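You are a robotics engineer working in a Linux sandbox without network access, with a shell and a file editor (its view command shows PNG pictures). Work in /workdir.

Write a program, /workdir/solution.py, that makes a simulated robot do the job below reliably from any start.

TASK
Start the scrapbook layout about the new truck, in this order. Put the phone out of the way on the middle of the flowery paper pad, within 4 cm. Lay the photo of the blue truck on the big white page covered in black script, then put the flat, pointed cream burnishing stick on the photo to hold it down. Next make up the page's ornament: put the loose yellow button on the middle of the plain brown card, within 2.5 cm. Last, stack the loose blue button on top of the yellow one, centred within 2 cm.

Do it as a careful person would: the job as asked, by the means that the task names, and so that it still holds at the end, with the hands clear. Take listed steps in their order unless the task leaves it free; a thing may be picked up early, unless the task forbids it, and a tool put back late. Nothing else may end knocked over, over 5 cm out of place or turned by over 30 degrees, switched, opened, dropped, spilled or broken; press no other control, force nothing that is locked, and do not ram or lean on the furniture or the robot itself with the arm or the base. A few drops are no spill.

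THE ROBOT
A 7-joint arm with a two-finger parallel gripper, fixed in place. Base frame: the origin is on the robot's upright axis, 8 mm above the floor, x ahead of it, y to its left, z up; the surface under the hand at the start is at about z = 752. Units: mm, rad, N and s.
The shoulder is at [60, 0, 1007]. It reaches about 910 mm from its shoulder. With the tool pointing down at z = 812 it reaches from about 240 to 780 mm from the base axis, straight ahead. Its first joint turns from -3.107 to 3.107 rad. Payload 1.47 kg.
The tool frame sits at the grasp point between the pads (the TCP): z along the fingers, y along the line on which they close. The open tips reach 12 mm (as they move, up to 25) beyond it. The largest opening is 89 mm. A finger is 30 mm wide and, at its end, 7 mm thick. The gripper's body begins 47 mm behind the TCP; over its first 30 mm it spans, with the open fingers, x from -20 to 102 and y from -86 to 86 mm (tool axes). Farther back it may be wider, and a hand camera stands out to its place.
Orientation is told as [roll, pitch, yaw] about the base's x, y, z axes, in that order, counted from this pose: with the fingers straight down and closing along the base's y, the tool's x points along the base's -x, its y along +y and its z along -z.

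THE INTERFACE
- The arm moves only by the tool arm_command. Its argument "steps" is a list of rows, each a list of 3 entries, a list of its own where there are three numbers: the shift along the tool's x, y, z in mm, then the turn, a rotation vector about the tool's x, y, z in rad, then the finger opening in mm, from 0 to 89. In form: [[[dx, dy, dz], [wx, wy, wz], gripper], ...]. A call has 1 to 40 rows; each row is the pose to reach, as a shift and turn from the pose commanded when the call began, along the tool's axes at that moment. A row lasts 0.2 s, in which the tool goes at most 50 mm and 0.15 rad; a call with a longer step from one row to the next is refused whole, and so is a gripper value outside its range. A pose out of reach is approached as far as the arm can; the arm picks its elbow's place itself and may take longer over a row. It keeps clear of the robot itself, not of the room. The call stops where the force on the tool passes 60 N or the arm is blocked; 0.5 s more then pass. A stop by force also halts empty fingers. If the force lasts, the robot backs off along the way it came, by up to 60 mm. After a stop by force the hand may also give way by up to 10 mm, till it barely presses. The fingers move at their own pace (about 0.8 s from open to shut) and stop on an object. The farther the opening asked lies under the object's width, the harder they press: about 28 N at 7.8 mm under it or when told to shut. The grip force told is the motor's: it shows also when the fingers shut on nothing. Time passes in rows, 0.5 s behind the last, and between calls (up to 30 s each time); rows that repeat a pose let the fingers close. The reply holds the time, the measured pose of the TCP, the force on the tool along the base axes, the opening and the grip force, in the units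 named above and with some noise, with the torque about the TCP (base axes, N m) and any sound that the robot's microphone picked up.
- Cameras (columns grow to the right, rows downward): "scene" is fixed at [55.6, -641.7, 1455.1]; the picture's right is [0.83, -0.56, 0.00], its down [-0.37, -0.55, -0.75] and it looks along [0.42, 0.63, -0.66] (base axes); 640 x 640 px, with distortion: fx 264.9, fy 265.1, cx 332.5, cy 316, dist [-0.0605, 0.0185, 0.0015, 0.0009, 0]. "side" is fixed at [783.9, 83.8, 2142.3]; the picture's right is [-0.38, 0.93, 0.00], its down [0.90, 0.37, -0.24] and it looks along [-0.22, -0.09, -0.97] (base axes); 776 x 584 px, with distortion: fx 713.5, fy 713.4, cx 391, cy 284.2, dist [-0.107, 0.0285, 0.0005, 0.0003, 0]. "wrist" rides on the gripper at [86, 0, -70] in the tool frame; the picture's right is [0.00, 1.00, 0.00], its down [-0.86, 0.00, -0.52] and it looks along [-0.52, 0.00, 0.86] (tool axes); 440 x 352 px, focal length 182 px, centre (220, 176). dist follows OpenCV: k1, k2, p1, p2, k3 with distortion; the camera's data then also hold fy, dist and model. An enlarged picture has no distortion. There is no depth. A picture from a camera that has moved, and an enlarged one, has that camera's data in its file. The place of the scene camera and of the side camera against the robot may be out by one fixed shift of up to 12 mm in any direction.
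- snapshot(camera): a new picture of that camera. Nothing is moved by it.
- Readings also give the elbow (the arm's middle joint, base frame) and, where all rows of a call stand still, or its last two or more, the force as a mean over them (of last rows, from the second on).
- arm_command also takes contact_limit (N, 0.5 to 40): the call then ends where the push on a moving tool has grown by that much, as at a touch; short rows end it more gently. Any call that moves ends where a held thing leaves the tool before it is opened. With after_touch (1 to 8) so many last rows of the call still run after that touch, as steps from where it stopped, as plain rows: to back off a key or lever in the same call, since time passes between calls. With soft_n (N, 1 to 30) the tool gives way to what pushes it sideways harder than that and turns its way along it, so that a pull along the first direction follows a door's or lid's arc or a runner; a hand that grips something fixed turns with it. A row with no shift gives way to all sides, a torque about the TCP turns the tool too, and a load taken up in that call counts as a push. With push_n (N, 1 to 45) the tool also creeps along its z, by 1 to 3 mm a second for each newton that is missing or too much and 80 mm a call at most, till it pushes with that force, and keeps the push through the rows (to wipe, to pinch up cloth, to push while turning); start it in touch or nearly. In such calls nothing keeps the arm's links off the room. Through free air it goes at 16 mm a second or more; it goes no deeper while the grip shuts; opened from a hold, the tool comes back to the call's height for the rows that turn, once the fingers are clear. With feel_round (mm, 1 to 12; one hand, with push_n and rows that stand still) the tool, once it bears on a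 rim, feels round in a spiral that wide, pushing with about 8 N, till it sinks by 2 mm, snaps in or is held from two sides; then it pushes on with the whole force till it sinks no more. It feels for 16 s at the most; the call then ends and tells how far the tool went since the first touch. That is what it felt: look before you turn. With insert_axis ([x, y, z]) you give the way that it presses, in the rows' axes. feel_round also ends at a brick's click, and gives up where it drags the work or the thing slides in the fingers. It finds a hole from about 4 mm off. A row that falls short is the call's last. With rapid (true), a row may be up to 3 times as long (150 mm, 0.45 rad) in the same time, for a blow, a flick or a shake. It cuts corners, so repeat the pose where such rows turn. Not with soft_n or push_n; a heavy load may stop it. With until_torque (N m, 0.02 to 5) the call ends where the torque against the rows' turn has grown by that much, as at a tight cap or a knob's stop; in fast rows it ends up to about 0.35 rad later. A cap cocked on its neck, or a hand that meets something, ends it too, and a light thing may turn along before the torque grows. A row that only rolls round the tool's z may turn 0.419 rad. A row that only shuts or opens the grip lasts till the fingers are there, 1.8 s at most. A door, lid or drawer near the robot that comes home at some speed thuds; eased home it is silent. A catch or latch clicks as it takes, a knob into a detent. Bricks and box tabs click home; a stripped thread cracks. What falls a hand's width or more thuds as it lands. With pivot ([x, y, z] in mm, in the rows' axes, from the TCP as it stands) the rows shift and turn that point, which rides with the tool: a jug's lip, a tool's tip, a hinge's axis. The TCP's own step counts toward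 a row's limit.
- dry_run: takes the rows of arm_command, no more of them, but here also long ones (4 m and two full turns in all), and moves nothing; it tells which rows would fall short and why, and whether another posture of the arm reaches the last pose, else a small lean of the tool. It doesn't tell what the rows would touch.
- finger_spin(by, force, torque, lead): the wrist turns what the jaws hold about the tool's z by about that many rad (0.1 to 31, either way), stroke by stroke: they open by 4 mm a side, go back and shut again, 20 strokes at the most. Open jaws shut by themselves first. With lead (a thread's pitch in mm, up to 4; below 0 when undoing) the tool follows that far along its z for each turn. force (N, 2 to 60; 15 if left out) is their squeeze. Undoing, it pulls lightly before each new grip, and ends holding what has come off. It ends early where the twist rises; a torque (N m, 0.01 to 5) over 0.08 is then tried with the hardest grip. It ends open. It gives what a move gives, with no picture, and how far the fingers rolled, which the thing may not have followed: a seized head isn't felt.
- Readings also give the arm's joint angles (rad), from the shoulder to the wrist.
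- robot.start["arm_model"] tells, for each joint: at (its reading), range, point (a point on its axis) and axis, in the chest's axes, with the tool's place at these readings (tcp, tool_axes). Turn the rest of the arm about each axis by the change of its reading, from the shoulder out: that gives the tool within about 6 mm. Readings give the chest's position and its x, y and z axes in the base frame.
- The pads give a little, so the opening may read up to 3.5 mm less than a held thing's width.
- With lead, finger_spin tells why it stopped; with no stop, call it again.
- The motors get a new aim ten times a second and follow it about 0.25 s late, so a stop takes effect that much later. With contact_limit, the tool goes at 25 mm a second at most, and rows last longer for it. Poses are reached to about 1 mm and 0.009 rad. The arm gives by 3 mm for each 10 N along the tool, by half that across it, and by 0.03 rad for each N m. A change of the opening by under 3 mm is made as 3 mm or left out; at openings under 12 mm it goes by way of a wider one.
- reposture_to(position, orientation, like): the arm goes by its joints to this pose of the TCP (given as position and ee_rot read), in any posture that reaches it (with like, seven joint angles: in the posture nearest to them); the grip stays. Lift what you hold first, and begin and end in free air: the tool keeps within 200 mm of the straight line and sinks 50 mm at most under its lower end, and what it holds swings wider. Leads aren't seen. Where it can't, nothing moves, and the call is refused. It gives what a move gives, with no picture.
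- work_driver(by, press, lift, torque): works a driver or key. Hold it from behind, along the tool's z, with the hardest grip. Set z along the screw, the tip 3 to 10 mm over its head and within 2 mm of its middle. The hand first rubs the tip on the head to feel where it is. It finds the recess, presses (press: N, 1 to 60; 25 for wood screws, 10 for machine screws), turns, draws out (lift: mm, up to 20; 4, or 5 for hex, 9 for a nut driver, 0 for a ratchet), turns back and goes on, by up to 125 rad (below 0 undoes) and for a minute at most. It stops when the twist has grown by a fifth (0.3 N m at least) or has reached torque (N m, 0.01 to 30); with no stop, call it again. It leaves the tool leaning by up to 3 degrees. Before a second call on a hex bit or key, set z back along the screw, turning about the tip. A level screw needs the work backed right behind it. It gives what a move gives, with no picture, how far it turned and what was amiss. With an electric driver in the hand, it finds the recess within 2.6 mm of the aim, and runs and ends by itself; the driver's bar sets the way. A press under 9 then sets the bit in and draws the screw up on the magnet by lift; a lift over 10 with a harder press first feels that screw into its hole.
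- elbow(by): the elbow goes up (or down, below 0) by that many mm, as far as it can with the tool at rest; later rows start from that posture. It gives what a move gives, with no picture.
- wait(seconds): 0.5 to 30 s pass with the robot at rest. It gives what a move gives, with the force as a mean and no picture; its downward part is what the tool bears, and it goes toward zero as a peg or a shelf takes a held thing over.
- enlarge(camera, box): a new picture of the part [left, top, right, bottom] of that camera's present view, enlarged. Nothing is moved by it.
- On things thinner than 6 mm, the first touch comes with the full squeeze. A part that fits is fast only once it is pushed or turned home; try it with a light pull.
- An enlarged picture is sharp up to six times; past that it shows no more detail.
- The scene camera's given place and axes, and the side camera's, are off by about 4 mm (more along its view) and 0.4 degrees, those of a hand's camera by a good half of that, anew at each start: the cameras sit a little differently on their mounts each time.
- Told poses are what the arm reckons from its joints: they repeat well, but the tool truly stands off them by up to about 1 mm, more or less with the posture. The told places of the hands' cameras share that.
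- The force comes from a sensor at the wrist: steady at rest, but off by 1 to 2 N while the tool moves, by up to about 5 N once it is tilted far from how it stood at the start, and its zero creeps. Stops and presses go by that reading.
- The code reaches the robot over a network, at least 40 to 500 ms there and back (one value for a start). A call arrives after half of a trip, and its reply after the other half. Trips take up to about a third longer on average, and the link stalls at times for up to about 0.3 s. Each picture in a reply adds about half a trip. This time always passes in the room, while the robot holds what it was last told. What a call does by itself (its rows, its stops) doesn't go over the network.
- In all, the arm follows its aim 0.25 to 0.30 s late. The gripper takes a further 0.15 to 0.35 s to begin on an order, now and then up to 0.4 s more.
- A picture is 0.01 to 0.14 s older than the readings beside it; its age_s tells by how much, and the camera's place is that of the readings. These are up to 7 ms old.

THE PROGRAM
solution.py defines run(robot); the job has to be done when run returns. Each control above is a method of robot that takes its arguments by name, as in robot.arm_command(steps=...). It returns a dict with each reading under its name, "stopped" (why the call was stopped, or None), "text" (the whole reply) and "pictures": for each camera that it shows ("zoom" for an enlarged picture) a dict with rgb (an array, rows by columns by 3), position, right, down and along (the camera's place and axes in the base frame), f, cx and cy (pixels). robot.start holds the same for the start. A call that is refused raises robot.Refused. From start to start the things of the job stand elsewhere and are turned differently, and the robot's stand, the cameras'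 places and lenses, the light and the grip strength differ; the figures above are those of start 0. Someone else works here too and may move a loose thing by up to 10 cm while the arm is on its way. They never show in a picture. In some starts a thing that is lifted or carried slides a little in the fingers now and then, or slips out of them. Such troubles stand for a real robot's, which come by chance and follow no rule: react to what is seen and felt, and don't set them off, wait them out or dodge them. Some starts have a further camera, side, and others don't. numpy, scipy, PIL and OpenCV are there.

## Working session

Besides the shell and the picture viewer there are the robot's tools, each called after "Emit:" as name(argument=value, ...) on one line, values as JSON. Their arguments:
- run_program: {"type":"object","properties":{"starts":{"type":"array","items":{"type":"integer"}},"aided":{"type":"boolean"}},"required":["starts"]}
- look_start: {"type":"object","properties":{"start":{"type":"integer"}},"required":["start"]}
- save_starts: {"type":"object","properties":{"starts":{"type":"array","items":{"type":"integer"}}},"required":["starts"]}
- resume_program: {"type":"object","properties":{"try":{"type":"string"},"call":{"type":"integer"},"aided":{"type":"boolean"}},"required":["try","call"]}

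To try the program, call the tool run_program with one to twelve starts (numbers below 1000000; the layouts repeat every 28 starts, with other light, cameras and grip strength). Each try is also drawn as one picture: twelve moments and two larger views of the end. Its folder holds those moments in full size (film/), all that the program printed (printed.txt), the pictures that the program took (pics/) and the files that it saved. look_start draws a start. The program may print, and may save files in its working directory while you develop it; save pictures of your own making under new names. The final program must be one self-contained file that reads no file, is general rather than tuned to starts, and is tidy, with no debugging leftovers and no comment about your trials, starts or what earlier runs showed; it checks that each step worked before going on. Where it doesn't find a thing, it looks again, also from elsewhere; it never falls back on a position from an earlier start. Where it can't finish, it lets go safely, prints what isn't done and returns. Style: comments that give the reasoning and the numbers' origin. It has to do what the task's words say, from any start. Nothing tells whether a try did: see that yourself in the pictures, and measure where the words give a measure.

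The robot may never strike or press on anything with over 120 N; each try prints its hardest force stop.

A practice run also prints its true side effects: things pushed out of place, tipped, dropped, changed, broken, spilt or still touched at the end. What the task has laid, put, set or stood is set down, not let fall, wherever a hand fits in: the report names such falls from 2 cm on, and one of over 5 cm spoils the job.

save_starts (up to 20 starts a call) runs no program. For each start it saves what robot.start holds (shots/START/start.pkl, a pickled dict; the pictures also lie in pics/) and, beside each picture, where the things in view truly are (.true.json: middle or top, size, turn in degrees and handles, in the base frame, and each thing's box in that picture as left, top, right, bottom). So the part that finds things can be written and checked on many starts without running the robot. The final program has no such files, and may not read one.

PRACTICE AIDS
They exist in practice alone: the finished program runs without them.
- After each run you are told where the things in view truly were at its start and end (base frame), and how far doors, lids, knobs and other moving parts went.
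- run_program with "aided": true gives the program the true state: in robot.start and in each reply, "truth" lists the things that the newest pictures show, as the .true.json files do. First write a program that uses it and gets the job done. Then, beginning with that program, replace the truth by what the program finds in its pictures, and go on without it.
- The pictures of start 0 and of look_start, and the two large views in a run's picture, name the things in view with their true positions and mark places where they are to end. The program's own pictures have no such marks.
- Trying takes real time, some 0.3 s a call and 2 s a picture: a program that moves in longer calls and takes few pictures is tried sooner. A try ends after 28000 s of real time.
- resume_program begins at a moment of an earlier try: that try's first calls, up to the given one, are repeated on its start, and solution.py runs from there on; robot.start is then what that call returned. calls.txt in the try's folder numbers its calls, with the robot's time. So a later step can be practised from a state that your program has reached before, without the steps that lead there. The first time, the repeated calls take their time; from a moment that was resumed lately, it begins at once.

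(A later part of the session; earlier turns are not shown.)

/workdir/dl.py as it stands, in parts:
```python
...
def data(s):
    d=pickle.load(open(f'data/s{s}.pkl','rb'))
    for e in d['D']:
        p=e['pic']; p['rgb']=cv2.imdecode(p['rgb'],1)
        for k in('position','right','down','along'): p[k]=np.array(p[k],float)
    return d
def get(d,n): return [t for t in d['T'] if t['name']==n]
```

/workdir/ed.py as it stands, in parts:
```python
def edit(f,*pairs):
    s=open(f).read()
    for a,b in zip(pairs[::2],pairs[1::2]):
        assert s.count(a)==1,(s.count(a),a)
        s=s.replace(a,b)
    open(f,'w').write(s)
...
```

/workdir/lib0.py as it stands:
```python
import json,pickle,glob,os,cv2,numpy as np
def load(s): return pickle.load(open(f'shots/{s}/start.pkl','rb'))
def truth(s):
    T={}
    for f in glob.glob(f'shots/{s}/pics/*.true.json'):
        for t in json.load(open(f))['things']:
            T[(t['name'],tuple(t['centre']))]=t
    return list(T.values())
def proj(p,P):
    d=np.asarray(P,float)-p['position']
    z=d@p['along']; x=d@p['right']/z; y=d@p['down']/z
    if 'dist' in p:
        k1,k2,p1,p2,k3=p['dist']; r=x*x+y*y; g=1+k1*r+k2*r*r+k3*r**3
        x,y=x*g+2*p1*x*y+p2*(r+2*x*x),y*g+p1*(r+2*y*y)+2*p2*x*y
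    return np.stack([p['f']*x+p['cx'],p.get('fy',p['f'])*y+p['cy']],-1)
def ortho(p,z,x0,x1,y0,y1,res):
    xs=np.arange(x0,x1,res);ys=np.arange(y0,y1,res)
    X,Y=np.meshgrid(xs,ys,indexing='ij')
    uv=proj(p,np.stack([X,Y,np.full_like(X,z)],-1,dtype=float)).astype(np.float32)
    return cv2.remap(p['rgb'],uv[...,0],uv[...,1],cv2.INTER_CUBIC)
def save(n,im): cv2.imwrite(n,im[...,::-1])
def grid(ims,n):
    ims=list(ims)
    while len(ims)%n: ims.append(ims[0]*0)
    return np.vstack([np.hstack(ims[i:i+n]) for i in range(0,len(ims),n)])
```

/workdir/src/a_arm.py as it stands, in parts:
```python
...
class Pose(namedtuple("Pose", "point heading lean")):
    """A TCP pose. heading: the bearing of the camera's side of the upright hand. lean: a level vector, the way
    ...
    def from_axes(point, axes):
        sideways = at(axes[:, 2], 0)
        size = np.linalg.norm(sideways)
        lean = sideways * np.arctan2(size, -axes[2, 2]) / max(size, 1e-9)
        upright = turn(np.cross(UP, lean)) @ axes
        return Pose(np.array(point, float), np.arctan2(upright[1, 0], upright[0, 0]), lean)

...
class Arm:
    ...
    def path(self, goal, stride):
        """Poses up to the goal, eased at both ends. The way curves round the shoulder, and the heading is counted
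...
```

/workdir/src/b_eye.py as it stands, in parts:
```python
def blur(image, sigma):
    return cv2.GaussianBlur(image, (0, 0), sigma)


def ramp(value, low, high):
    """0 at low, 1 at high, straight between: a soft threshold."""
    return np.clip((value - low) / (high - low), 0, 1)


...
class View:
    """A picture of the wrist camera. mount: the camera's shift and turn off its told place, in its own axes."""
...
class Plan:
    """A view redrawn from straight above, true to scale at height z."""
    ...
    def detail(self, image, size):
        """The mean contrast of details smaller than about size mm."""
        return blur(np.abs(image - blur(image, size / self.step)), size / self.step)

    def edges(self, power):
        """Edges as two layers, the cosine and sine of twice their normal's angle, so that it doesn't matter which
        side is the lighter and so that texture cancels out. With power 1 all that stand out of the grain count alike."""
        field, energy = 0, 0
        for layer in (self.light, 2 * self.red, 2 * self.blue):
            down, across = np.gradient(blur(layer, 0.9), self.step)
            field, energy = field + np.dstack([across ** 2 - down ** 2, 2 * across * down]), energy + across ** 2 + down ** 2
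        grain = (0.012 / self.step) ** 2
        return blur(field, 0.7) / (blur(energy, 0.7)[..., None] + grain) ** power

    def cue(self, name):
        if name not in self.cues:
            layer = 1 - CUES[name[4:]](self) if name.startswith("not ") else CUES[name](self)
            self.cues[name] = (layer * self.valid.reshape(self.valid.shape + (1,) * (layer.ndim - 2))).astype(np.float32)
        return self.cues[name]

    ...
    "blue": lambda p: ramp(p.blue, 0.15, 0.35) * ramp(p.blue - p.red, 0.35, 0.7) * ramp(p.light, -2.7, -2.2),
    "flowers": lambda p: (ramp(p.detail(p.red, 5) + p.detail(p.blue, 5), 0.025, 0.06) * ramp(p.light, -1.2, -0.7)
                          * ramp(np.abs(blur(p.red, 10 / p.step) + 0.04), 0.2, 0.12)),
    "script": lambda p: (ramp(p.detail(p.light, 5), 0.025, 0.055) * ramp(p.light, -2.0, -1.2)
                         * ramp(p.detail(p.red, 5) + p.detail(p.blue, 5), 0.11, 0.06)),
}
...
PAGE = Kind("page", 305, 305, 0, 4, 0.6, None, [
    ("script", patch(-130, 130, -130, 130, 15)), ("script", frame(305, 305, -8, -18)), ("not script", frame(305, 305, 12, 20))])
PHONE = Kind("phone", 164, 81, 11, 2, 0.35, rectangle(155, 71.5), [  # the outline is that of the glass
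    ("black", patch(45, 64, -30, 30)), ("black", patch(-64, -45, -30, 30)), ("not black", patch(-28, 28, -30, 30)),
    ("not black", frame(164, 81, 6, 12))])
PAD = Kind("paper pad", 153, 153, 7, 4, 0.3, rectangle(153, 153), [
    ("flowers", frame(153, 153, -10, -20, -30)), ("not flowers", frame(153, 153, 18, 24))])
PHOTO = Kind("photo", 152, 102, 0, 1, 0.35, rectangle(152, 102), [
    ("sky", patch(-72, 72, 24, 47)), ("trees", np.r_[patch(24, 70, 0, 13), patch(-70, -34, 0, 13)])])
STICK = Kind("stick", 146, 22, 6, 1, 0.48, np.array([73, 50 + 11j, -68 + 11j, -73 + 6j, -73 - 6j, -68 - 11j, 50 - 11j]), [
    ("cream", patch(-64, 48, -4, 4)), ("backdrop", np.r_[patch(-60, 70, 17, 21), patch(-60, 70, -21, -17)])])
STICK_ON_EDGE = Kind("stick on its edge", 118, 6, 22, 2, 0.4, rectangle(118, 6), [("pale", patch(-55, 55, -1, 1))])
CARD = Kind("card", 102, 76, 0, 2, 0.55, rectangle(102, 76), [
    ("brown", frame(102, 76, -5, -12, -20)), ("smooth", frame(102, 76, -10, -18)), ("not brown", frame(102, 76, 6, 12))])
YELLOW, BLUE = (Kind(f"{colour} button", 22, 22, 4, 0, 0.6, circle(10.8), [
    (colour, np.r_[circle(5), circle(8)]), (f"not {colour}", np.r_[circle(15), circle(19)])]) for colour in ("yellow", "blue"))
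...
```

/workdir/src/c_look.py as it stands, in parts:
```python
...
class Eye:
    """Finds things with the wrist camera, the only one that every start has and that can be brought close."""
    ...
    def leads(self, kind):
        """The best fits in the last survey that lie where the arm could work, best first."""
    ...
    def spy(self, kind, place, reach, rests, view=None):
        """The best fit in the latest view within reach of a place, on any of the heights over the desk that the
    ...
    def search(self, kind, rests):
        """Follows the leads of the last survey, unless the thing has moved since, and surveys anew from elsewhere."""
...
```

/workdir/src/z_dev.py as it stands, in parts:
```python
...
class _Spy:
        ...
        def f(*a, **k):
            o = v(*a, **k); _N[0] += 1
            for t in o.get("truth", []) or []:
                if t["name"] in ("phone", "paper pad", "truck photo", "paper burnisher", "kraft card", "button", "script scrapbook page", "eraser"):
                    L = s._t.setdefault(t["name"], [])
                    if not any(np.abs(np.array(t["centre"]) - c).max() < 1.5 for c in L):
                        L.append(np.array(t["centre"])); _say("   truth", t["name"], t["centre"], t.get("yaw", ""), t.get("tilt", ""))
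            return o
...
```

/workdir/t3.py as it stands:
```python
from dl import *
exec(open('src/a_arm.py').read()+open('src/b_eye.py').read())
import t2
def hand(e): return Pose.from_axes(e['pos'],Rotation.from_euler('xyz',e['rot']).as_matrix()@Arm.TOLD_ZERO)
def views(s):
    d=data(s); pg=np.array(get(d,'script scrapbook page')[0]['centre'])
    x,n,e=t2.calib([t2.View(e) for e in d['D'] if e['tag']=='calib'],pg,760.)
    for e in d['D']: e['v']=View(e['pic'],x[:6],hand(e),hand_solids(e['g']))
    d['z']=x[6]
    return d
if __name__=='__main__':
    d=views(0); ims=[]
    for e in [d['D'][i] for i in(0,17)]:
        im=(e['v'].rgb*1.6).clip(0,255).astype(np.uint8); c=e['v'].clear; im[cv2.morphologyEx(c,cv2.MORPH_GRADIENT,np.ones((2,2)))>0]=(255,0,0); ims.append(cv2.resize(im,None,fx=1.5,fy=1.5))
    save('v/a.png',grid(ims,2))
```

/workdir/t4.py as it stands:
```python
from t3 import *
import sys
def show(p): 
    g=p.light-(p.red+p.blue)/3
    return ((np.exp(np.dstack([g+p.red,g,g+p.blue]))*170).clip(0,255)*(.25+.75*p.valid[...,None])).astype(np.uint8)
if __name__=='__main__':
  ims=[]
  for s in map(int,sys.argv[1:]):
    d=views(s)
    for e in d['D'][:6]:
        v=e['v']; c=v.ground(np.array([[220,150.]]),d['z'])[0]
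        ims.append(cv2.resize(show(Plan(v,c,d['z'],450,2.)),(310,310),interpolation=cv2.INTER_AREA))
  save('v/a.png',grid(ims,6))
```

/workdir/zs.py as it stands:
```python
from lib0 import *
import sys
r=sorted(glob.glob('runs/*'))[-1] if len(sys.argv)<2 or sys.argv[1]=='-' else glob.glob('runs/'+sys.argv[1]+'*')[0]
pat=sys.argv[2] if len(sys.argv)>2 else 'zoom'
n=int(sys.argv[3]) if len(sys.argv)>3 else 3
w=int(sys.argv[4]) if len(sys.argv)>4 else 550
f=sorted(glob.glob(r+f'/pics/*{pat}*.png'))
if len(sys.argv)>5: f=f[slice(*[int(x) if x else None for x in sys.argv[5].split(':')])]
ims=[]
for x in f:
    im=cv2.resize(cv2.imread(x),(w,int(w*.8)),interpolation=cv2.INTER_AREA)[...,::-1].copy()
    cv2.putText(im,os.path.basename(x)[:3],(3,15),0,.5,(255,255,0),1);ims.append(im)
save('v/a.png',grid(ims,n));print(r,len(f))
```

```bash
cd /workdir && cut -c1-220 runs/022_start9/log.txt | head -90
```

```text
#1    truth phone [738.0, -142.0, 763.0] 169.0 0
#1    truth paper pad [789.0, 283.0, 760.0] -88.0 0
#1    truth truck photo [538.0, 101.0, 769.0]  
#1    truth script scrapbook page [575.0, -140.0, 757.0]  
#1    truth paper burnisher [429.0, 170.0, 760.0] 71.0 0
#1    truth button [778.0, 111.0, 759.0] 76.0 0
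#1    truth kraft card [432.0, 308.0, 757.0]  
#1    truth button [768.0, 166.0, 759.0] 32.0 0
#13 survey -> None 
#13 leads page -> [<page 578.0,-141.8 a4 z760.0 s0.79> <page 553.9,-104.6 a75 z760.0 s0.57> <page 508.1,-137.6 a2 z760.0 s0.48>] 
#24 calibrate -> None [1.4 2.8 1.5] [-0.1  2.   0.5] desk 757.6
#24 leads paper pad -> [<paper pad 787.2,283.4 a2 z764.6 s0.47> <paper pad 506.2,-219.6 a2 z764.6 s0.20> <paper pad 506.3,-61.4 a3 z764.6 s0.18>] 
#27 spy paper pad 787,283 110 [0] -> <paper pad 786.9,283.5 a2 z764.6 s0.56> 
#27 leads phone -> [<phone 738.2,-142.9 a79 z768.6 s0.77>] 
#29 spy phone 738,-143 110 [0] -> <phone 738.1,-141.6 a79 z768.6 s0.74> 
#29 choose_grip step phone <phone 738.1,-141.6 a79 z768.6 s0.74> <paper pad 786.9,283.5 a2 z764.6 s0.56> -> [G(P(738,-144,776.6 h4.51 l0.06,0.29) c1.50) -1.5 [786.9 283.5 764.6]] 
#32 spy phone 738,-142 15 [0.0] -> <phone 738.1,-142.6 a79 z768.6 s0.69> 
#34 touch P(738,-145,773.6 h4.51 l0.06,0.29) -> None at P(737,-145,774.7 h-1.77 l0.06,0.30) low 758.5 w 88.8
#36 jaws 0 -> 80.9 
#36 take <phone 738.1,-141.6 a79 z768.6 s0.74> G(P(738,-144,776.6 h4.51 l0.06,0.29) c1.50) -> <phone 738.1,-142.6 a79 z769.6 s0.69> 
#37    truth phone [737.0, -150.0, 788.0] 169.0 0
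#38    truth phone [792.0, 202.0, 794.0] 31.0 14
#38    truth script scrapbook page [639.0, -123.0, 757.0]  
#39    truth phone [779.0, 284.0, 795.0] 80.0 0
#40    truth phone [786.0, 283.0, 775.0] 80.0 1
#41    truth phone [787.0, 282.0, 770.0] 80.0 0
#41 touch P(784,284,784.1 h-3.31 l0.30,-0.05) -> None at P(784,283,784.7 h2.97 l0.30,-0.05) low 765.6 w 80.9
#43 jaws 89.0 -> 88.8 
#44 carry step phone <phone 738.1,-141.6 a79 z768.6 s0.74> <paper pad 786.9,283.5 a2 z764.6 s0.56> -> None 
#47 spy phone 787,283 110 [7] -> <phone 788.3,283.2 a170 z775.6 s0.79> 
#47 spy paper pad 787,284 110 [0.0]  -> <paper pad 788.8,283.4 a3 z764.6 s0.40> 
#47 leads page -> [<page 574.7,-141.3 a3 z757.6 s0.79> <page 552.0,-107.8 a75 z757.6 s0.56> <page 505.6,-138.9 a2 z757.6 s0.48>] 
#49 spy page 575,-141 110 [0] -> <page 629.4,-94.7 a87 z757.6 s0.29> 
#51 spy page 575,-141 110 [0] -> <page 634.2,-174.8 a35 z757.6 s0.09> 
#53 spy page 552,-108 110 [0] -> <page 617.1,-80.6 a94 z757.6 s0.25> 
#55 spy page 552,-108 110 [0] -> <page 594.6,-106.7 a37 z757.6 s0.09> 
#57 spy page 506,-139 110 [0] -> <page 561.8,-85.9 a79 z757.6 s0.26> 
#59 spy page 506,-139 110 [0] -> <page 516.3,-92.2 a44 z757.6 s0.08> 
#71 MOVE P(438,-38,1087.6 h-0.10 l0.00,-0.00) None err 2.6 [0.04, -0.34, -0.113, 2.032, -0.04, 1.447, 0.047] 88.8
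#72 survey -> None 
#72 leads page -> [<page 639.8,-122.7 a6 z757.6 s0.76> <page 738.8,-115.2 a5 z757.6 s0.48> <page 660.5,-202.0 a13 z757.6 s0.32>] 
#74 spy page 640,-123 110 [0] -> <page 741.8,-119.3 a17 z757.6 s0.21> 
#76 spy page 640,-123 110 [0] -> <page 637.9,-128.2 a97 z757.6 s0.45> 
#78 spy page 638,-128 110 [0] -> <page 741.3,-116.4 a16 z757.6 s0.20> 
#80 spy page 739,-115 110 [0] -> <page 637.2,-81.0 a5 z757.6 s0.14> 
#82 spy page 739,-115 110 [0] -> <page 736.1,-122.8 a7 z757.6 s0.34> 
#84 spy page 660,-202 110 [0] -> <page 658.0,-222.4 a42 z757.6 s0.11> 
#86 spy page 660,-202 110 [0] -> <page 636.6,-128.8 a6 z757.6 s0.54> 
#88 spy page 637,-129 110 [0] -> <page 630.3,-78.4 a5 z757.6 s0.21> 
#101 survey -> None 
#101 leads page -> [<page 640.6,-122.6 a5 z757.6 s0.77> <page 736.9,-116.6 a4 z757.6 s0.48> <page 557.6,-144.4 a6 z757.6 s0.41>] 
#103 spy page 641,-123 110 [0] -> <page 742.1,-116.6 a16 z757.6 s0.23> 
#105 spy page 641,-123 110 [0] -> <page 633.0,-124.4 a94 z757.6 s0.45> 
#107 spy page 633,-124 110 [0] -> <page 630.7,-79.1 a5 z757.6 s0.21> 
#109 spy page 737,-117 110 [0] -> <page 633.1,-78.1 a6 z757.6 s0.16> 
#111 spy page 737,-117 110 [0] -> <page 739.0,-123.8 a1 z757.6 s0.35> 
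#113 spy page 558,-144 110 [0] -> <page 626.4,-79.5 a94 z757.6 s0.32> 
#115 spy page 558,-144 110 [0] -> <page 617.7,-70.4 a6 z757.6 s0.16> 
#128 survey -> None 
#128 leads page -> [<page 640.3,-126.8 a8 z757.6 s0.84> <page 734.0,-119.0 a5 z757.6 s0.51> <page 657.7,-219.0 a13 z757.6 s0.31>] 
#130 spy page 640,-127 110 [0] -> <page 630.2,-77.2 a6 z757.6 s0.18> 
#132 spy page 640,-127 110 [0] -> <page 636.0,-128.4 a96 z757.6 s0.46> 
#134 spy page 636,-128 110 [0] -> <page 631.3,-79.5 a5 z757.6 s0.20> 
#136 spy page 734,-119 110 [0] -> <page 734.2,-91.2 a4 z757.6 s0.14> 
#138 spy page 734,-119 110 [0] -> <page 736.5,-116.5 a2 z757.6 s0.33> 
#140 spy page 658,-219 110 [0] -> <page 633.8,-123.0 a4 z757.6 s0.23> 
#142 spy page 658,-219 110 [0] -> <page 633.9,-127.1 a5 z757.6 s0.56> 
#144 spy page 634,-127 110 [0] -> <page 631.3,-79.8 a5 z757.6 s0.20> 
#145 jaws 89.0 -> 88.8 
#146 let_go -> None 
#146 cpu 9
```

View /workdir/runs/022_start9/film.png

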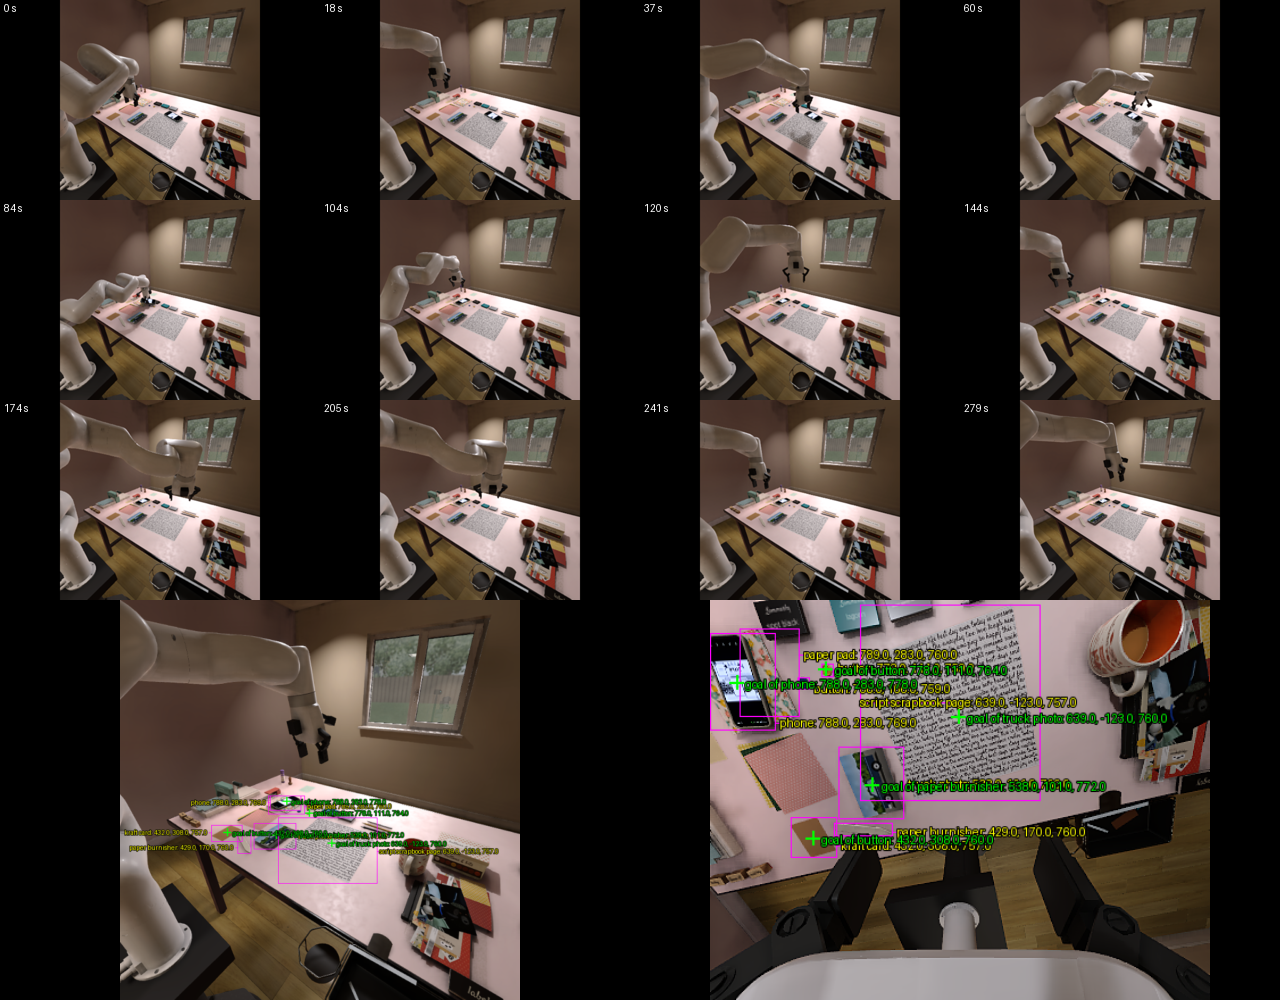

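```bash
cd /workdir && sed -n 28,50p runs/022_start9/calls.txt | cut -c1-200; python zs.py 022_start9 zoom 4 400 4:16
```

```text
28 52.9 s arm_command
29 53.3 s enlarge
30 60.0 s arm_command
31 63.2 s arm_command
32 63.6 s enlarge
33 67.5 s arm_command
34 69.7 s arm_command
35 71.0 s arm_command
36 73.1 s arm_command
37 74.5 s arm_command
38 83.5 s arm_command
39 86.7 s arm_command
40 88.8 s arm_command
41 91.3 s arm_command
42 92.4 s arm_command
43 94.3 s arm_command
44 96.0 s arm_command
45 97.8 s arm_command
46 103.8 s arm_command
47 104.1 s enlarge
48 108.9 s arm_command
49 109.2 s enlarge
50 112.7 s arm_command
runs/022_start9 12
```

View /workdir/v/a.png

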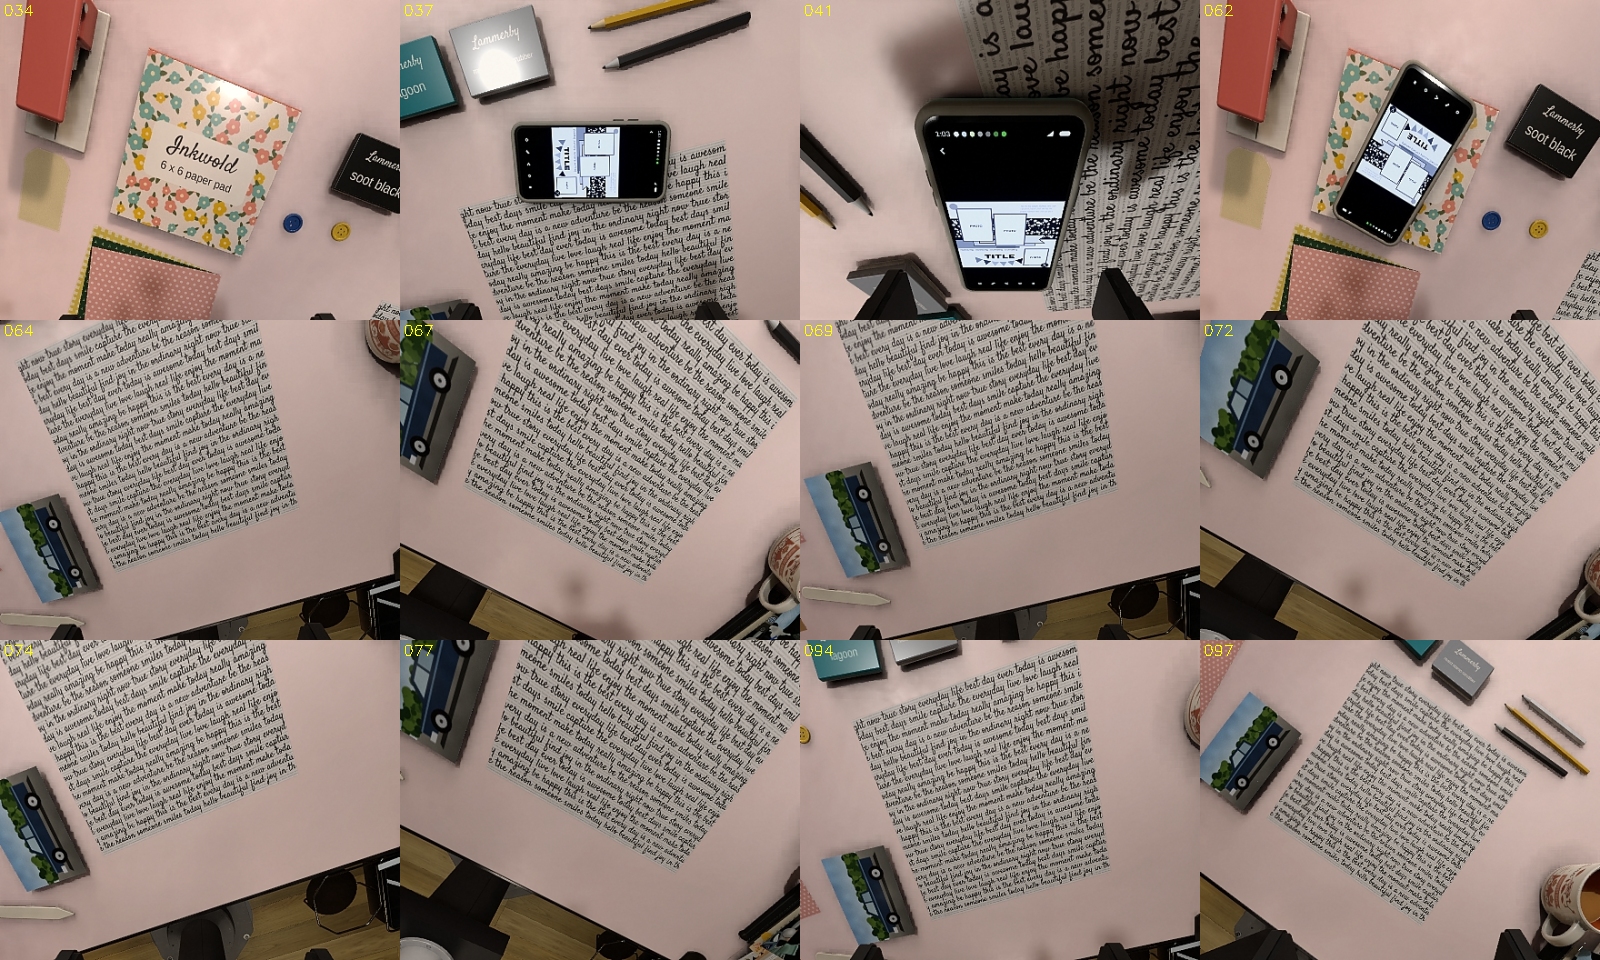

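```bash
cd /workdir && cat lib0.py | head -60; cat t11.py | head -60; cat runs/022_start9/pics/094_zoom.json; ls data | head -50; grep -n "page\|calibrate" runs/022_start5/log.txt | cut -c1-170 | head -20
```

```text
import json,pickle,glob,os,cv2,numpy as np
def load(s): return pickle.load(open(f'shots/{s}/start.pkl','rb'))
def truth(s):
    T={}
    for f in glob.glob(f'shots/{s}/pics/*.true.json'):
        for t in json.load(open(f))['things']:
            T[(t['name'],tuple(t['centre']))]=t
    return list(T.values())
def proj(p,P):
    d=np.asarray(P,float)-p['position']
    z=d@p['along']; x=d@p['right']/z; y=d@p['down']/z
    if 'dist' in p:
        k1,k2,p1,p2,k3=p['dist']; r=x*x+y*y; g=1+k1*r+k2*r*r+k3*r**3
        x,y=x*g+2*p1*x*y+p2*(r+2*x*x),y*g+p1*(r+2*y*y)+2*p2*x*y
    return np.stack([p['f']*x+p['cx'],p.get('fy',p['f'])*y+p['cy']],-1)
def ortho(p,z,x0,x1,y0,y1,res):
    xs=np.arange(x0,x1,res);ys=np.arange(y0,y1,res)
    X,Y=np.meshgrid(xs,ys,indexing='ij')
    uv=proj(p,np.stack([X,Y,np.full_like(X,z)],-1,dtype=float)).astype(np.float32)
    return cv2.remap(p['rgb'],uv[...,0],uv[...,1],cv2.INTER_CUBIC)
def save(n,im): cv2.imwrite(n,im[...,::-1])
def grid(ims,n):
    ims=list(ims)
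    while len(ims)%n: ims.append(ims[0]*0)
    return np.vstack([np.hstack(ims[i:i+n]) for i in range(0,len(ims),n)])
from t4 import *
ims=[]
for s in (0,1,7,16,25,8,14):
    d=views(s); z=d['z']+6; t=complex(*get(d,'paper burnisher')[0]['centre'][:2]); F=[]
    for e in d['D'][:6]:
        v=e['v'];c=complex(*v.ground(np.array([[220,150.]]),z)[0,:2])
        F+=[(f,v) for f in detect(v,STICK,z,c,420,2.) if 200<abs(f.place-60)<900 and abs(f.place-t)>80]
    for f,v in sorted(F,key=lambda x:-x[0].score)[:2]:
        p=Plan(v,f.place,z,130,1.); im=show(p); o=f.place+STICK.outline*np.exp(1j*f.angle)-p.corner
        for q in o: cv2.circle(im,(int(q.real),int(q.imag)),2,(255,0,0),-1)
        cv2.putText(im,f'{s} {f.score:.2f}',(3,15),0,.5,(255,0,0),1); ims.append(im)
save('v/a.png',grid(ims,7))
{"position": [640.4, -122.5, 1177.4], "right": [-0.204, -0.979, 0.0025], "down": [-0.921, 0.1928, 0.3385], "along": [-0.3319, 0.0667, -0.941], "f": 296.1, "cx": 213.5, "cy": 286.8, "age_s": 0.025}s0.pkl
s1.pkl
s14.pkl
s16.pkl
s19.pkl
s21.pkl
s23.pkl
s25.pkl
s26.pkl
s3.pkl
s4.pkl
s7.pkl
s8.pkl
4:#1    truth script scrapbook page [548.0, -164.0, 766.0]  
10:#13 leads page -> [<page 547.8,-165.6 a1 z760.0 s0.72> <page 541.6,-18.7 a4 z760.0 s0.36>] 
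11:#24 calibrate -> None [-0.1  1.6  0.4] [-2.3 -2.  -1.4] desk 765.5
31:#46 leads page -> [<page 556.3,-165.2 a1 z765.5 s0.74> <page 541.9,-18.2 a3 z765.5 s0.37>] 
32:#48 spy page 556,-165 110 [0] -> <page 545.3,-165.0 a90 z765.5 s0.39> 
33:#50 spy page 556,-165 110 [0] -> <page 544.4,-165.8 a-0 z765.5 s0.33> 
34:#52 spy page 542,-18 110 [0] -> <page 561.1,68.0 a-4 z765.5 s0.12> 
35:#54 spy page 542,-18 110 [0] -> <page 438.0,12.8 a0 z765.5 s0.12> 
37:#67 leads page -> [<page 546.9,-163.8 a-0 z765.5 s0.84> <page 548.6,-96.5 a-0 z765.5 s0.45> <page 463.5,-164.0 a1 z765.5 s0.42>] 
38:#69 spy page 547,-164 110 [0] -> <page 543.8,-109.7 a91 z765.5 s0.34> 
39:#71 spy page 547,-164 110 [0] -> <page 543.6,-167.4 a1 z765.5 s0.33> 
40:#73 spy page 549,-97 110 [0] -> <page 548.4,-165.4 a2 z765.5 s0.38> 
41:#75 spy page 549,-97 110 [0] -> <page 544.4,-164.6 a-0 z765.5 s0.47> 
42:#77 spy page 544,-165 110 [0] -> <page 543.7,-165.2 a-0 z765.5 s0.41> 
43:#79 spy page 464,-164 110 [0] -> <page 540.0,-112.3 a90 z765.5 s0.35> 
44:#81 spy page 464,-164 110 [0] -> <page 540.3,-166.4 a1 z765.5 s0.26> 
46:#94 leads page -> [<page 548.5,-168.8 a2 z765.5 s0.99> <page 542.8,-117.5 a0 z765.5 s0.52> <page 463.0,-165.4 a2 z765.5 s0.42>] 
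47:#96 spy page 549,-169 110 [0] -> <page 547.5,-174.0 a93 z765.5 s0.35> 
48:#98 spy page 549,-169 110 [0] -> <page 546.6,-166.3 a-0 z765.5 s0.33> 
49:#100 spy page 543,-117 110 [0] -> <page 543.4,-164.3 a0 z765.5 s0.38> 
```

```bash
cd /workdir && cat > rv.py <<'EOF'
# load a run's pictures as Views
import json,glob,os,re,sys
exec(''.join(open(f'src/{n}.py').read() for n in ('a_arm','b_eye','c_look','d_job')))
from lib0 import save,grid
def pic(f):
    p=json.load(open(f[:-4]+'.json')); p['rgb']=cv2.imread(f)[...,::-1].copy(); return p
def cam(p): return np.array(p['position']),np.array([p[k] for k in ('right','down','along')]).T
CT=np.array([[0,1,0],[-.857,0,-.515],[-.515,0,.857]]).T
def rview(f,mount=np.zeros(6),opening=89):
    p=pic(f); o,A=cam(p); ax=A@CT.T
    return View(p,mount,Pose.from_axes(o-ax@[86,0,-70],ax),opening)
def info(d):
    L=open(d+'/log.txt').read(); m=re.search(r'calibrate -> None \[(.*?)\] \[(.*?)\] desk ([\d.]+)',L)
    return np.r_[np.array(m[1].split(),float),np.array(m[2].split(),float)/1e3],float(m[3])
def gray(a,lo=0,hi=1): return np.repeat((np.clip((a-lo)/(hi-lo),0,1)*255).astype(np.uint8)[...,None],3,2)
EOF
cat > t12.py <<'EOF'
from rv import *
ims=[]
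for d,n,c in (('runs/022_start9','094_zoom',640-123j),('runs/022_start9','097_zoom',640-123j),('runs/022_start5','060_zoom',548-164j),('runs/022_start5','062_zoom',548-164j)):
    m,z=info(d); v=rview(f'{d}/pics/{n}.png',m); p=Plan(v,c,z,290,2.)
    ims+=[gray(p.light,-3,.5),gray(p.detail(p.light,5),0,.5),gray(p.detail(p.red,5)+p.detail(p.blue,5),0,.2),gray(p.cue('script'))]
    i=np.abs(p.places-c)<100
    print(np.percentile(p.light[i],[10,50,90]),np.percentile(p.detail(p.light,5)[i],[10,50,90]),np.percentile((p.detail(p.red,5)+p.detail(p.blue,5))[i],[10,50,90]))
save('v/a.png',grid(ims,4))
EOF
python t12.py
```

```text
[-1.26619227 -0.04057489  0.11681963] [0.35431639 0.45238137 0.5359079 ] [0.0605635  0.10026458 0.12798316]
[-0.92630975 -0.04873355  0.10224083] [0.22458594 0.34784275 0.43402049] [0.02240531 0.05913148 0.09181832]
[-0.86107693 -0.03543779  0.10851702] [0.26785609 0.30893049 0.35505334] [0.06328508 0.07836562 0.09576269]
[-0.9399985  -0.09347088  0.04930799] [0.27291958 0.31571847 0.3590353 ] [0.06982661 0.08235183 0.09766955]
```

View /workdir/v/a.png

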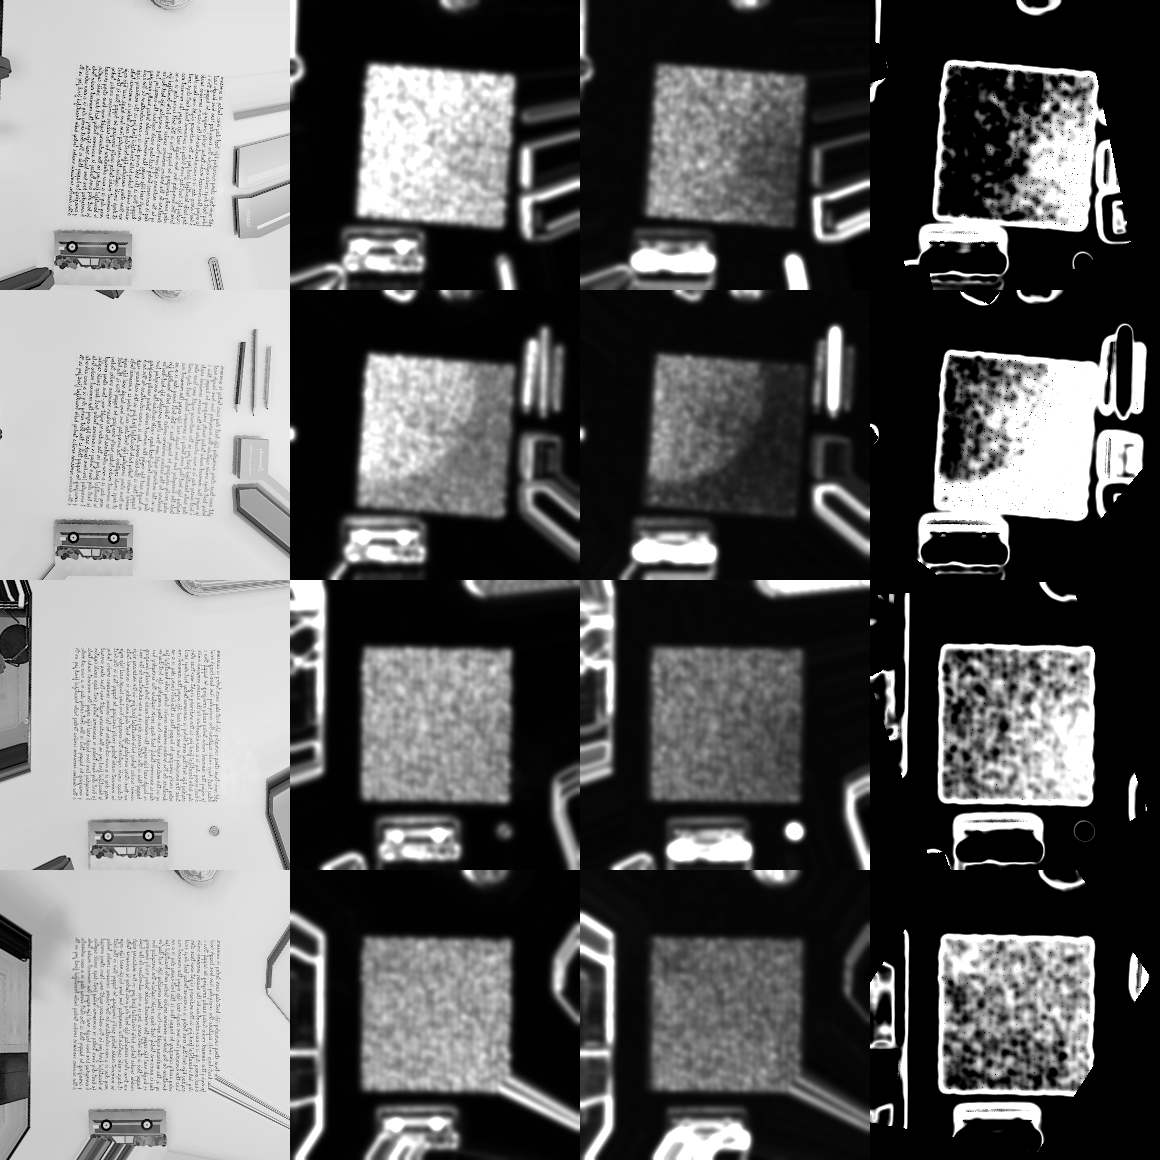

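```bash
cd /workdir && cat t4.py; cat dl.py | head -30; ls runs | head -40 | tr '\n' ' '; cat runs/022_start9/calls.txt | head -16; ls runs/022_start9/pics | head -30 | tr '\n' ' '; nproc
```

```text
from t3 import *
import sys
def show(p): 
    g=p.light-(p.red+p.blue)/3
    return ((np.exp(np.dstack([g+p.red,g,g+p.blue]))*170).clip(0,255)*(.25+.75*p.valid[...,None])).astype(np.uint8)
if __name__=='__main__':
  ims=[]
  for s in map(int,sys.argv[1:]):
    d=views(s)
    for e in d['D'][:6]:
        v=e['v']; c=v.ground(np.array([[220,150.]]),d['z'])[0]
        ims.append(cv2.resize(show(Plan(v,c,d['z'],450,2.)),(310,310),interpolation=cv2.INTER_AREA))
  save('v/a.png',grid(ims,6))
from lib0 import *
SS=[0,1,3,4,7,8,14,16,19,21,23,25,26]
def data(s):
    d=pickle.load(open(f'data/s{s}.pkl','rb'))
    for e in d['D']:
        p=e['pic']; p['rgb']=cv2.imdecode(p['rgb'],1)
        for k in('position','right','down','along'): p[k]=np.array(p[k],float)
    return d
def get(d,n): return [t for t in d['T'] if t['name']==n]
003_start0 004_start0 005_start0 006_start0 008_start8 009_start8 010_start0 010_start1 010_start14 010_start16 010_start19 010_start21 010_start23 010_start25 010_start26 010_start3 010_start4 010_start7 011_start0 012_start14 012_start19 012_start23 012_start26 012_start7 012_start8 013_start23 014_start23 015_start23 016_start23 017_start23 018_start19 019_start19 019_start2 019_start23 019_start7 020_start2 021_start2 022_start1 022_start10 022_start3 1 0.9 s arm_command
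2 4.8 s reposture_to
3 5.0 s snapshot
4 8.3 s arm_command
5 8.6 s snapshot
6 11.8 s arm_command
7 12.1 s snapshot
8 14.3 s arm_command
9 14.7 s snapshot
10 17.6 s arm_command
11 17.9 s snapshot
12 20.9 s arm_command
13 21.3 s snapshot
14 25.5 s arm_command
15 25.8 s enlarge
16 27.2 s arm_command
000_scene.json 000_scene.png 000_side.json 000_side.png 000_wrist.json 000_wrist.png 003_wrist.json 003_wrist.png 006_wrist.json 006_wrist.png 009_wrist.json 009_wrist.png 011_wrist.json 011_wrist.png 014_wrist.json 014_wrist.png 016_wrist.json 016_wrist.png 019_zoom.json 019_zoom.png 023_zoom.json 023_zoom.png 027_zoom.json 027_zoom.png 030_zoom.json 030_zoom.png 034_zoom.json 034_zoom.png 037_zoom.json 037_zoom.png 2
```

```bash
cd /workdir && cat t3.py | head -30; cat ed.py; cat >> rv.py <<'EOF'
NAMES={'page':'script scrapbook page','phone':'phone','paper pad':'paper pad','photo':'truck photo','stick':'paper burnisher','card':'kraft card'}
def first_truth(d):
    T={}
    for m in re.finditer(r'^#(\d+) +truth (.*?) \[(.*?)\]',open(d+'/log.txt').read(),re.M):
        T.setdefault(m[2],[]).append(complex(*eval(m[3])[:2]))
    return T
def surveys():
    import dl
    for s in dl.SS:
        d=dl.data(s); V=[]
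        for e in d['D'][:6]:
            p=e['pic']; o,A=cam(p); ax=A@CT.T; V.append(View(p,np.zeros(6),Pose.from_axes(o-ax@[86,0,-70],ax),89))
        T={}
        for t in d['T']: T.setdefault(t['name'],[]).append(complex(*t['centre'][:2]))
        yield f'd{s}',V,dl.get(d,'script scrapbook page')[0]['centre'][2],T
    for d in sorted(glob.glob('runs/*')):
        F=sorted(glob.glob(d+'/pics/*_wrist.png'))[1:7]
        if len(F)<6 or not os.path.exists(d+'/log.txt') or 'calibrate' not in open(d+'/log.txt').read(): continue
        m,z=info(d); yield d[5:],[rview(f,m) for f in F],z,first_truth(d)
class FakeArm:
    def polar(s,p): return np.hypot(p[0]-60,p[1]),0
def eye_of(V,z):
    e=Eye.__new__(Eye); e.survey_views=V; e.desk=z; e.arm=FakeArm(); return e
EOF
cat > t13.py <<'EOF'
from rv import *
K=[globals()[k] for k in sys.argv[1:]]
for n,V,z,T in surveys():
    e=eye_of(V,z); o=[]
    for k in K:
        L=e.leads(k); t=T[NAMES[k.name]][0]
        g=[l for l in L if abs(l.place-t)<25]; b=[l.score for l in L if abs(l.place-t)>=25 and (k is not PAGE or abs(l.place-t)>200)]
        o.append(f"{k.name} {g[0].score if g else 0:.2f} e{abs(g[0].place-t) if g else 0:.0f} / {max(b,default=0):.2f}")
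    print(n,' | '.join(o))
EOF
python t13.py PAGE PAD > /tmp/old.txt
python - <<'EOF'
from ed import *
edit('src/b_eye.py','''    def edges(self, power):''','''    def motley(self):
        """How much the colour varies. Black ink is too dark to have a steady one, hence the allowance for contrast."""
        return self.detail(self.red, 5) + self.detail(self.blue, 5) - 0.25 * self.detail(self.light, 5)

    def edges(self, power):''',
'ramp(p.detail(p.red, 5) + p.detail(p.blue, 5), 0.025, 0.06)','ramp(p.motley(), 0.015, 0.045)',
'''(ramp(p.detail(p.light, 5), 0.025, 0.055) * ramp(p.light, -2.0, -1.2)
                         * ramp(p.detail(p.red, 5) + p.detail(p.blue, 5), 0.11, 0.06)),''','''(ramp(p.detail(p.light, 5), 0.025, 0.055) * ramp(blur(p.light, 3 / p.step), -2.0, -1.2)
                         * ramp(p.motley(), 0.09, 0.045)),''')
EOF
python t13.py PAGE PAD > /tmp/new.txt; paste /tmp/old.txt /tmp/new.txt | sed 's/paper //g'
```

```text
from dl import *
exec(open('src/a_arm.py').read()+open('src/b_eye.py').read())
import t2
def hand(e): return Pose.from_axes(e['pos'],Rotation.from_euler('xyz',e['rot']).as_matrix()@Arm.TOLD_ZERO)
def views(s):
    d=data(s); pg=np.array(get(d,'script scrapbook page')[0]['centre'])
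    x,n,e=t2.calib([t2.View(e) for e in d['D'] if e['tag']=='calib'],pg,760.)
    for e in d['D']: e['v']=View(e['pic'],x[:6],hand(e),hand_solids(e['g']))
    d['z']=x[6]
    return d
if __name__=='__main__':
    d=views(0); ims=[]
    for e in [d['D'][i] for i in(0,17)]:
        im=(e['v'].rgb*1.6).clip(0,255).astype(np.uint8); c=e['v'].clear; im[cv2.morphologyEx(c,cv2.MORPH_GRADIENT,np.ones((2,2)))>0]=(255,0,0); ims.append(cv2.resize(im,None,fx=1.5,fy=1.5))
    save('v/a.png',grid(ims,2))
def edit(f,*pairs):
    s=open(f).read()
    for a,b in zip(pairs[::2],pairs[1::2]):
        assert s.count(a)==1,(s.count(a),a)
        s=s.replace(a,b)
    open(f,'w').write(s)
def between(f,a,b,new):
    s=open(f).read(); i=s.index(a); j=s.index(b,i) if b else len(s)
    open(f,'w').write(s[:i]+new+s[j:])
d0 page 0.89 e3 / 0.00 | pad 0.52 e4 / 0.00	d0 page 0.92 e3 / 0.00 | pad 0.50 e4 / 0.00
d1 page 0.97 e5 / 0.00 | pad 0.55 e4 / 0.16	d1 page 0.97 e5 / 0.00 | pad 0.50 e4 / 0.00
d3 page 0.85 e5 / 0.00 | pad 0.43 e8 / 0.18	d3 page 0.86 e7 / 0.00 | pad 0.41 e8 / 0.00
d4 page 0.91 e13 / 0.00 | pad 0.44 e12 / 0.22	d4 page 0.92 e12 / 0.00 | pad 0.41 e12 / 0.20
d7 page 0.87 e6 / 0.00 | pad 0.45 e3 / 0.00	d7 page 0.88 e6 / 0.00 | pad 0.39 e2 / 0.00
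d8 page 0.90 e2 / 0.00 | pad 0.46 e3 / 0.17	d8 page 0.94 e2 / 0.00 | pad 0.45 e3 / 0.00
d14 page 0.84 e10 / 0.00 | pad 0.43 e5 / 0.00	d14 page 0.85 e7 / 0.00 | pad 0.40 e5 / 0.00
d16 page 0.96 e4 / 0.00 | pad 0.44 e5 / 0.00	d16 page 0.97 e5 / 0.00 | pad 0.42 e5 / 0.00
d19 page 0.82 e10 / 0.00 | pad 0.39 e7 / 0.00	d19 page 0.84 e10 / 0.00 | pad 0.36 e7 / 0.00
d21 page 0.94 e5 / 0.00 | pad 0.56 e6 / 0.17	d21 page 0.95 e3 / 0.00 | pad 0.55 e5 / 0.00
d23 page 0.82 e5 / 0.00 | pad 0.42 e8 / 0.22	d23 page 0.85 e6 / 0.00 | pad 0.39 e6 / 0.22
d25 page 0.83 e3 / 0.00 | pad 0.45 e7 / 0.00	d25 page 0.84 e5 / 0.00 | pad 0.43 e7 / 0.00
d26 page 0.85 e7 / 0.00 | pad 0.45 e7 / 0.00	d26 page 0.85 e8 / 0.00 | pad 0.42 e7 / 0.00
019_start19 page 0.83 e5 / 0.00 | pad 0.40 e9 / 0.00	019_start19 page 0.84 e5 / 0.00 | pad 0.37 e1 / 0.00
019_start2 page 1.00 e6 / 0.00 | pad 0.52 e3 / 0.18	019_start2 page 1.00 e7 / 0.00 | pad 0.48 e3 / 0.00
019_start23 page 0.82 e4 / 0.00 | pad 0.40 e5 / 0.23	019_start23 page 0.84 e3 / 0.00 | pad 0.39 e4 / 0.22
019_start7 page 0.87 e4 / 0.00 | pad 0.45 e4 / 0.00	019_start7 page 0.89 e3 / 0.00 | pad 0.40 e4 / 0.00
022_start1 page 0.99 e3 / 0.00 | pad 0.54 e2 / 0.15	022_start1 page 1.00 e3 / 0.00 | pad 0.51 e2 / 0.00
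022_start10 page 0.89 e3 / 0.00 | pad 0.48 e9 / 0.00	022_start10 page 0.92 e4 / 0.00 | pad 0.45 e9 / 0.00
022_start3 page 0.85 e2 / 0.00 | pad 0.43 e7 / 0.00	022_start3 page 0.85 e2 / 0.00 | pad 0.41 e5 / 0.00
022_start4 page 0.90 e10 / 0.00 | pad 0.44 e7 / 0.21	022_start4 page 0.92 e1 / 0.00 | pad 0.42 e7 / 0.19
022_start5 page 0.72 e3 / 0.00 | pad 0.45 e0 / 0.28	022_start5 page 0.83 e7 / 0.00 | pad 0.42 e1 / 0.00
022_start6 page 0.82 e3 / 0.00 | pad 0.48 e2 / 0.19	022_start6 page 0.82 e3 / 0.00 | pad 0.44 e2 / 0.00
022_start9 page 0.78 e5 / 0.00 | pad 0.47 e2 / 0.19	022_start9 page 0.85 e1 / 0.00 | pad 0.45 e2 / 0.00
```

```bash
cd /workdir && cat >> rv.py <<'EOF'
def spies(d):
    """each logged spy with the picture it used"""
    calls=[l.split() for l in open(d+'/calls.txt') if l[0].isdigit()]
    N=[int(c[0]) for c in calls if c[3] in('snapshot','enlarge')]
    F=sorted(f for f in glob.glob(d+'/pics/*.png') if '/000_' not in f)
    if len(F)!=len(N): return
    F=dict(zip(N,F)); K={k.name:k for k in (PAGE,PAD,PHONE,PHOTO,STICK,CARD,YELLOW,BLUE,STICK_ON_EDGE)}
    for m in re.finditer(r'^#(\d+) spy (.*?) (-?\d+),(-?\d+) (\d+) \[(.*?)\]( *)-> <.* (-?[\d.]+),(-?[\d.]+) a.* s(\d\.\d+)>',open(d+'/log.txt').read(),re.M):
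        n=max(k for k in F if k<=int(m[1]))
        yield dict(n=n,f=F[n],kind=K[m[2]],place=complex(int(m[3]),int(m[4])),reach=int(m[5]),rests=tuple(map(float,m[6].split())),under=len(m[7])>1,got=complex(float(m[8]),float(m[9])),score=float(m[10]))
EOF
cat > t14.py <<'EOF'
from rv import *
K=[globals()[k] for k in sys.argv[2:]]
for d in sorted(glob.glob(f'runs/{sys.argv[1]}*')):
    if not os.path.exists(d+'/log.txt') or 'calibrate' not in open(d+'/log.txt').read(): continue
    m,z=info(d); e=eye_of([],z); o=[]
    for s in [s for s in spies(d) if any(s['kind'] is k for k in K) and not s['under']][:12]:
        f=e.spy(s['kind'],s['place'],s['reach'],s['rests'],rview(s['f'],m))
        o.append(f"{s['score']:.2f}>{f.score:.2f}({f.place.real:.0f},{f.place.imag:.0f})")
    if o: print(d[5:],' '.join(o))
EOF
python t14.py 0 PAGE; python t14.py 0 PAD
```

```text
019_start19 0.90>0.90(484,-75)
019_start2 1.00>1.00(470,-52)
019_start23 1.00>1.00(438,-164)
019_start7 0.98>0.98(569,142)
022_start1 1.00>1.00(530,-104)
022_start10 1.00>1.00(519,-293)
022_start3 1.00>1.00(516,-167)
022_start4 1.00>1.00(423,-250)
022_start5 0.39>1.00(547,-166) 0.33>1.00(550,-166) 0.12>0.42(547,-73) 0.12>0.51(545,-89) 0.34>1.00(547,-167) 0.33>1.00(546,-166) 0.38>1.00(549,-165) 0.47>1.00(545,-165) 0.41>1.00(547,-166) 0.35>1.00(546,-166) 0.26>0.97(542,-165) 0.35>1.00(547,-166)
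022_start6 0.99>0.99(424,-188)
022_start9 0.29>0.87(639,-125) 0.09>0.79(639,-126) 0.25>0.85(633,-123) 0.09>0.80(633,-124) 0.26>0.42(599,-101) 0.08>0.26(487,-149) 0.21>0.84(636,-124) 0.45>0.79(635,-125) 0.20>0.83(635,-124) 0.14>0.75(639,-124) 0.34>0.76(639,-127) 0.11>0.77(634,-125)
019_start19 0.54>0.53(708,368)
019_start2 0.65>0.65(720,364)
019_start23 0.62>0.61(721,261)
019_start7 0.60>0.60(563,641)
022_start1 0.66>0.65(731,306)
022_start10 0.60>0.61(764,118)
022_start3 0.52>0.51(771,233)
022_start4 0.55>0.55(666,138)
022_start5 0.56>0.55(769,255)
022_start6 0.56>0.57(789,225)
022_start9 0.56>0.56(787,283)
```

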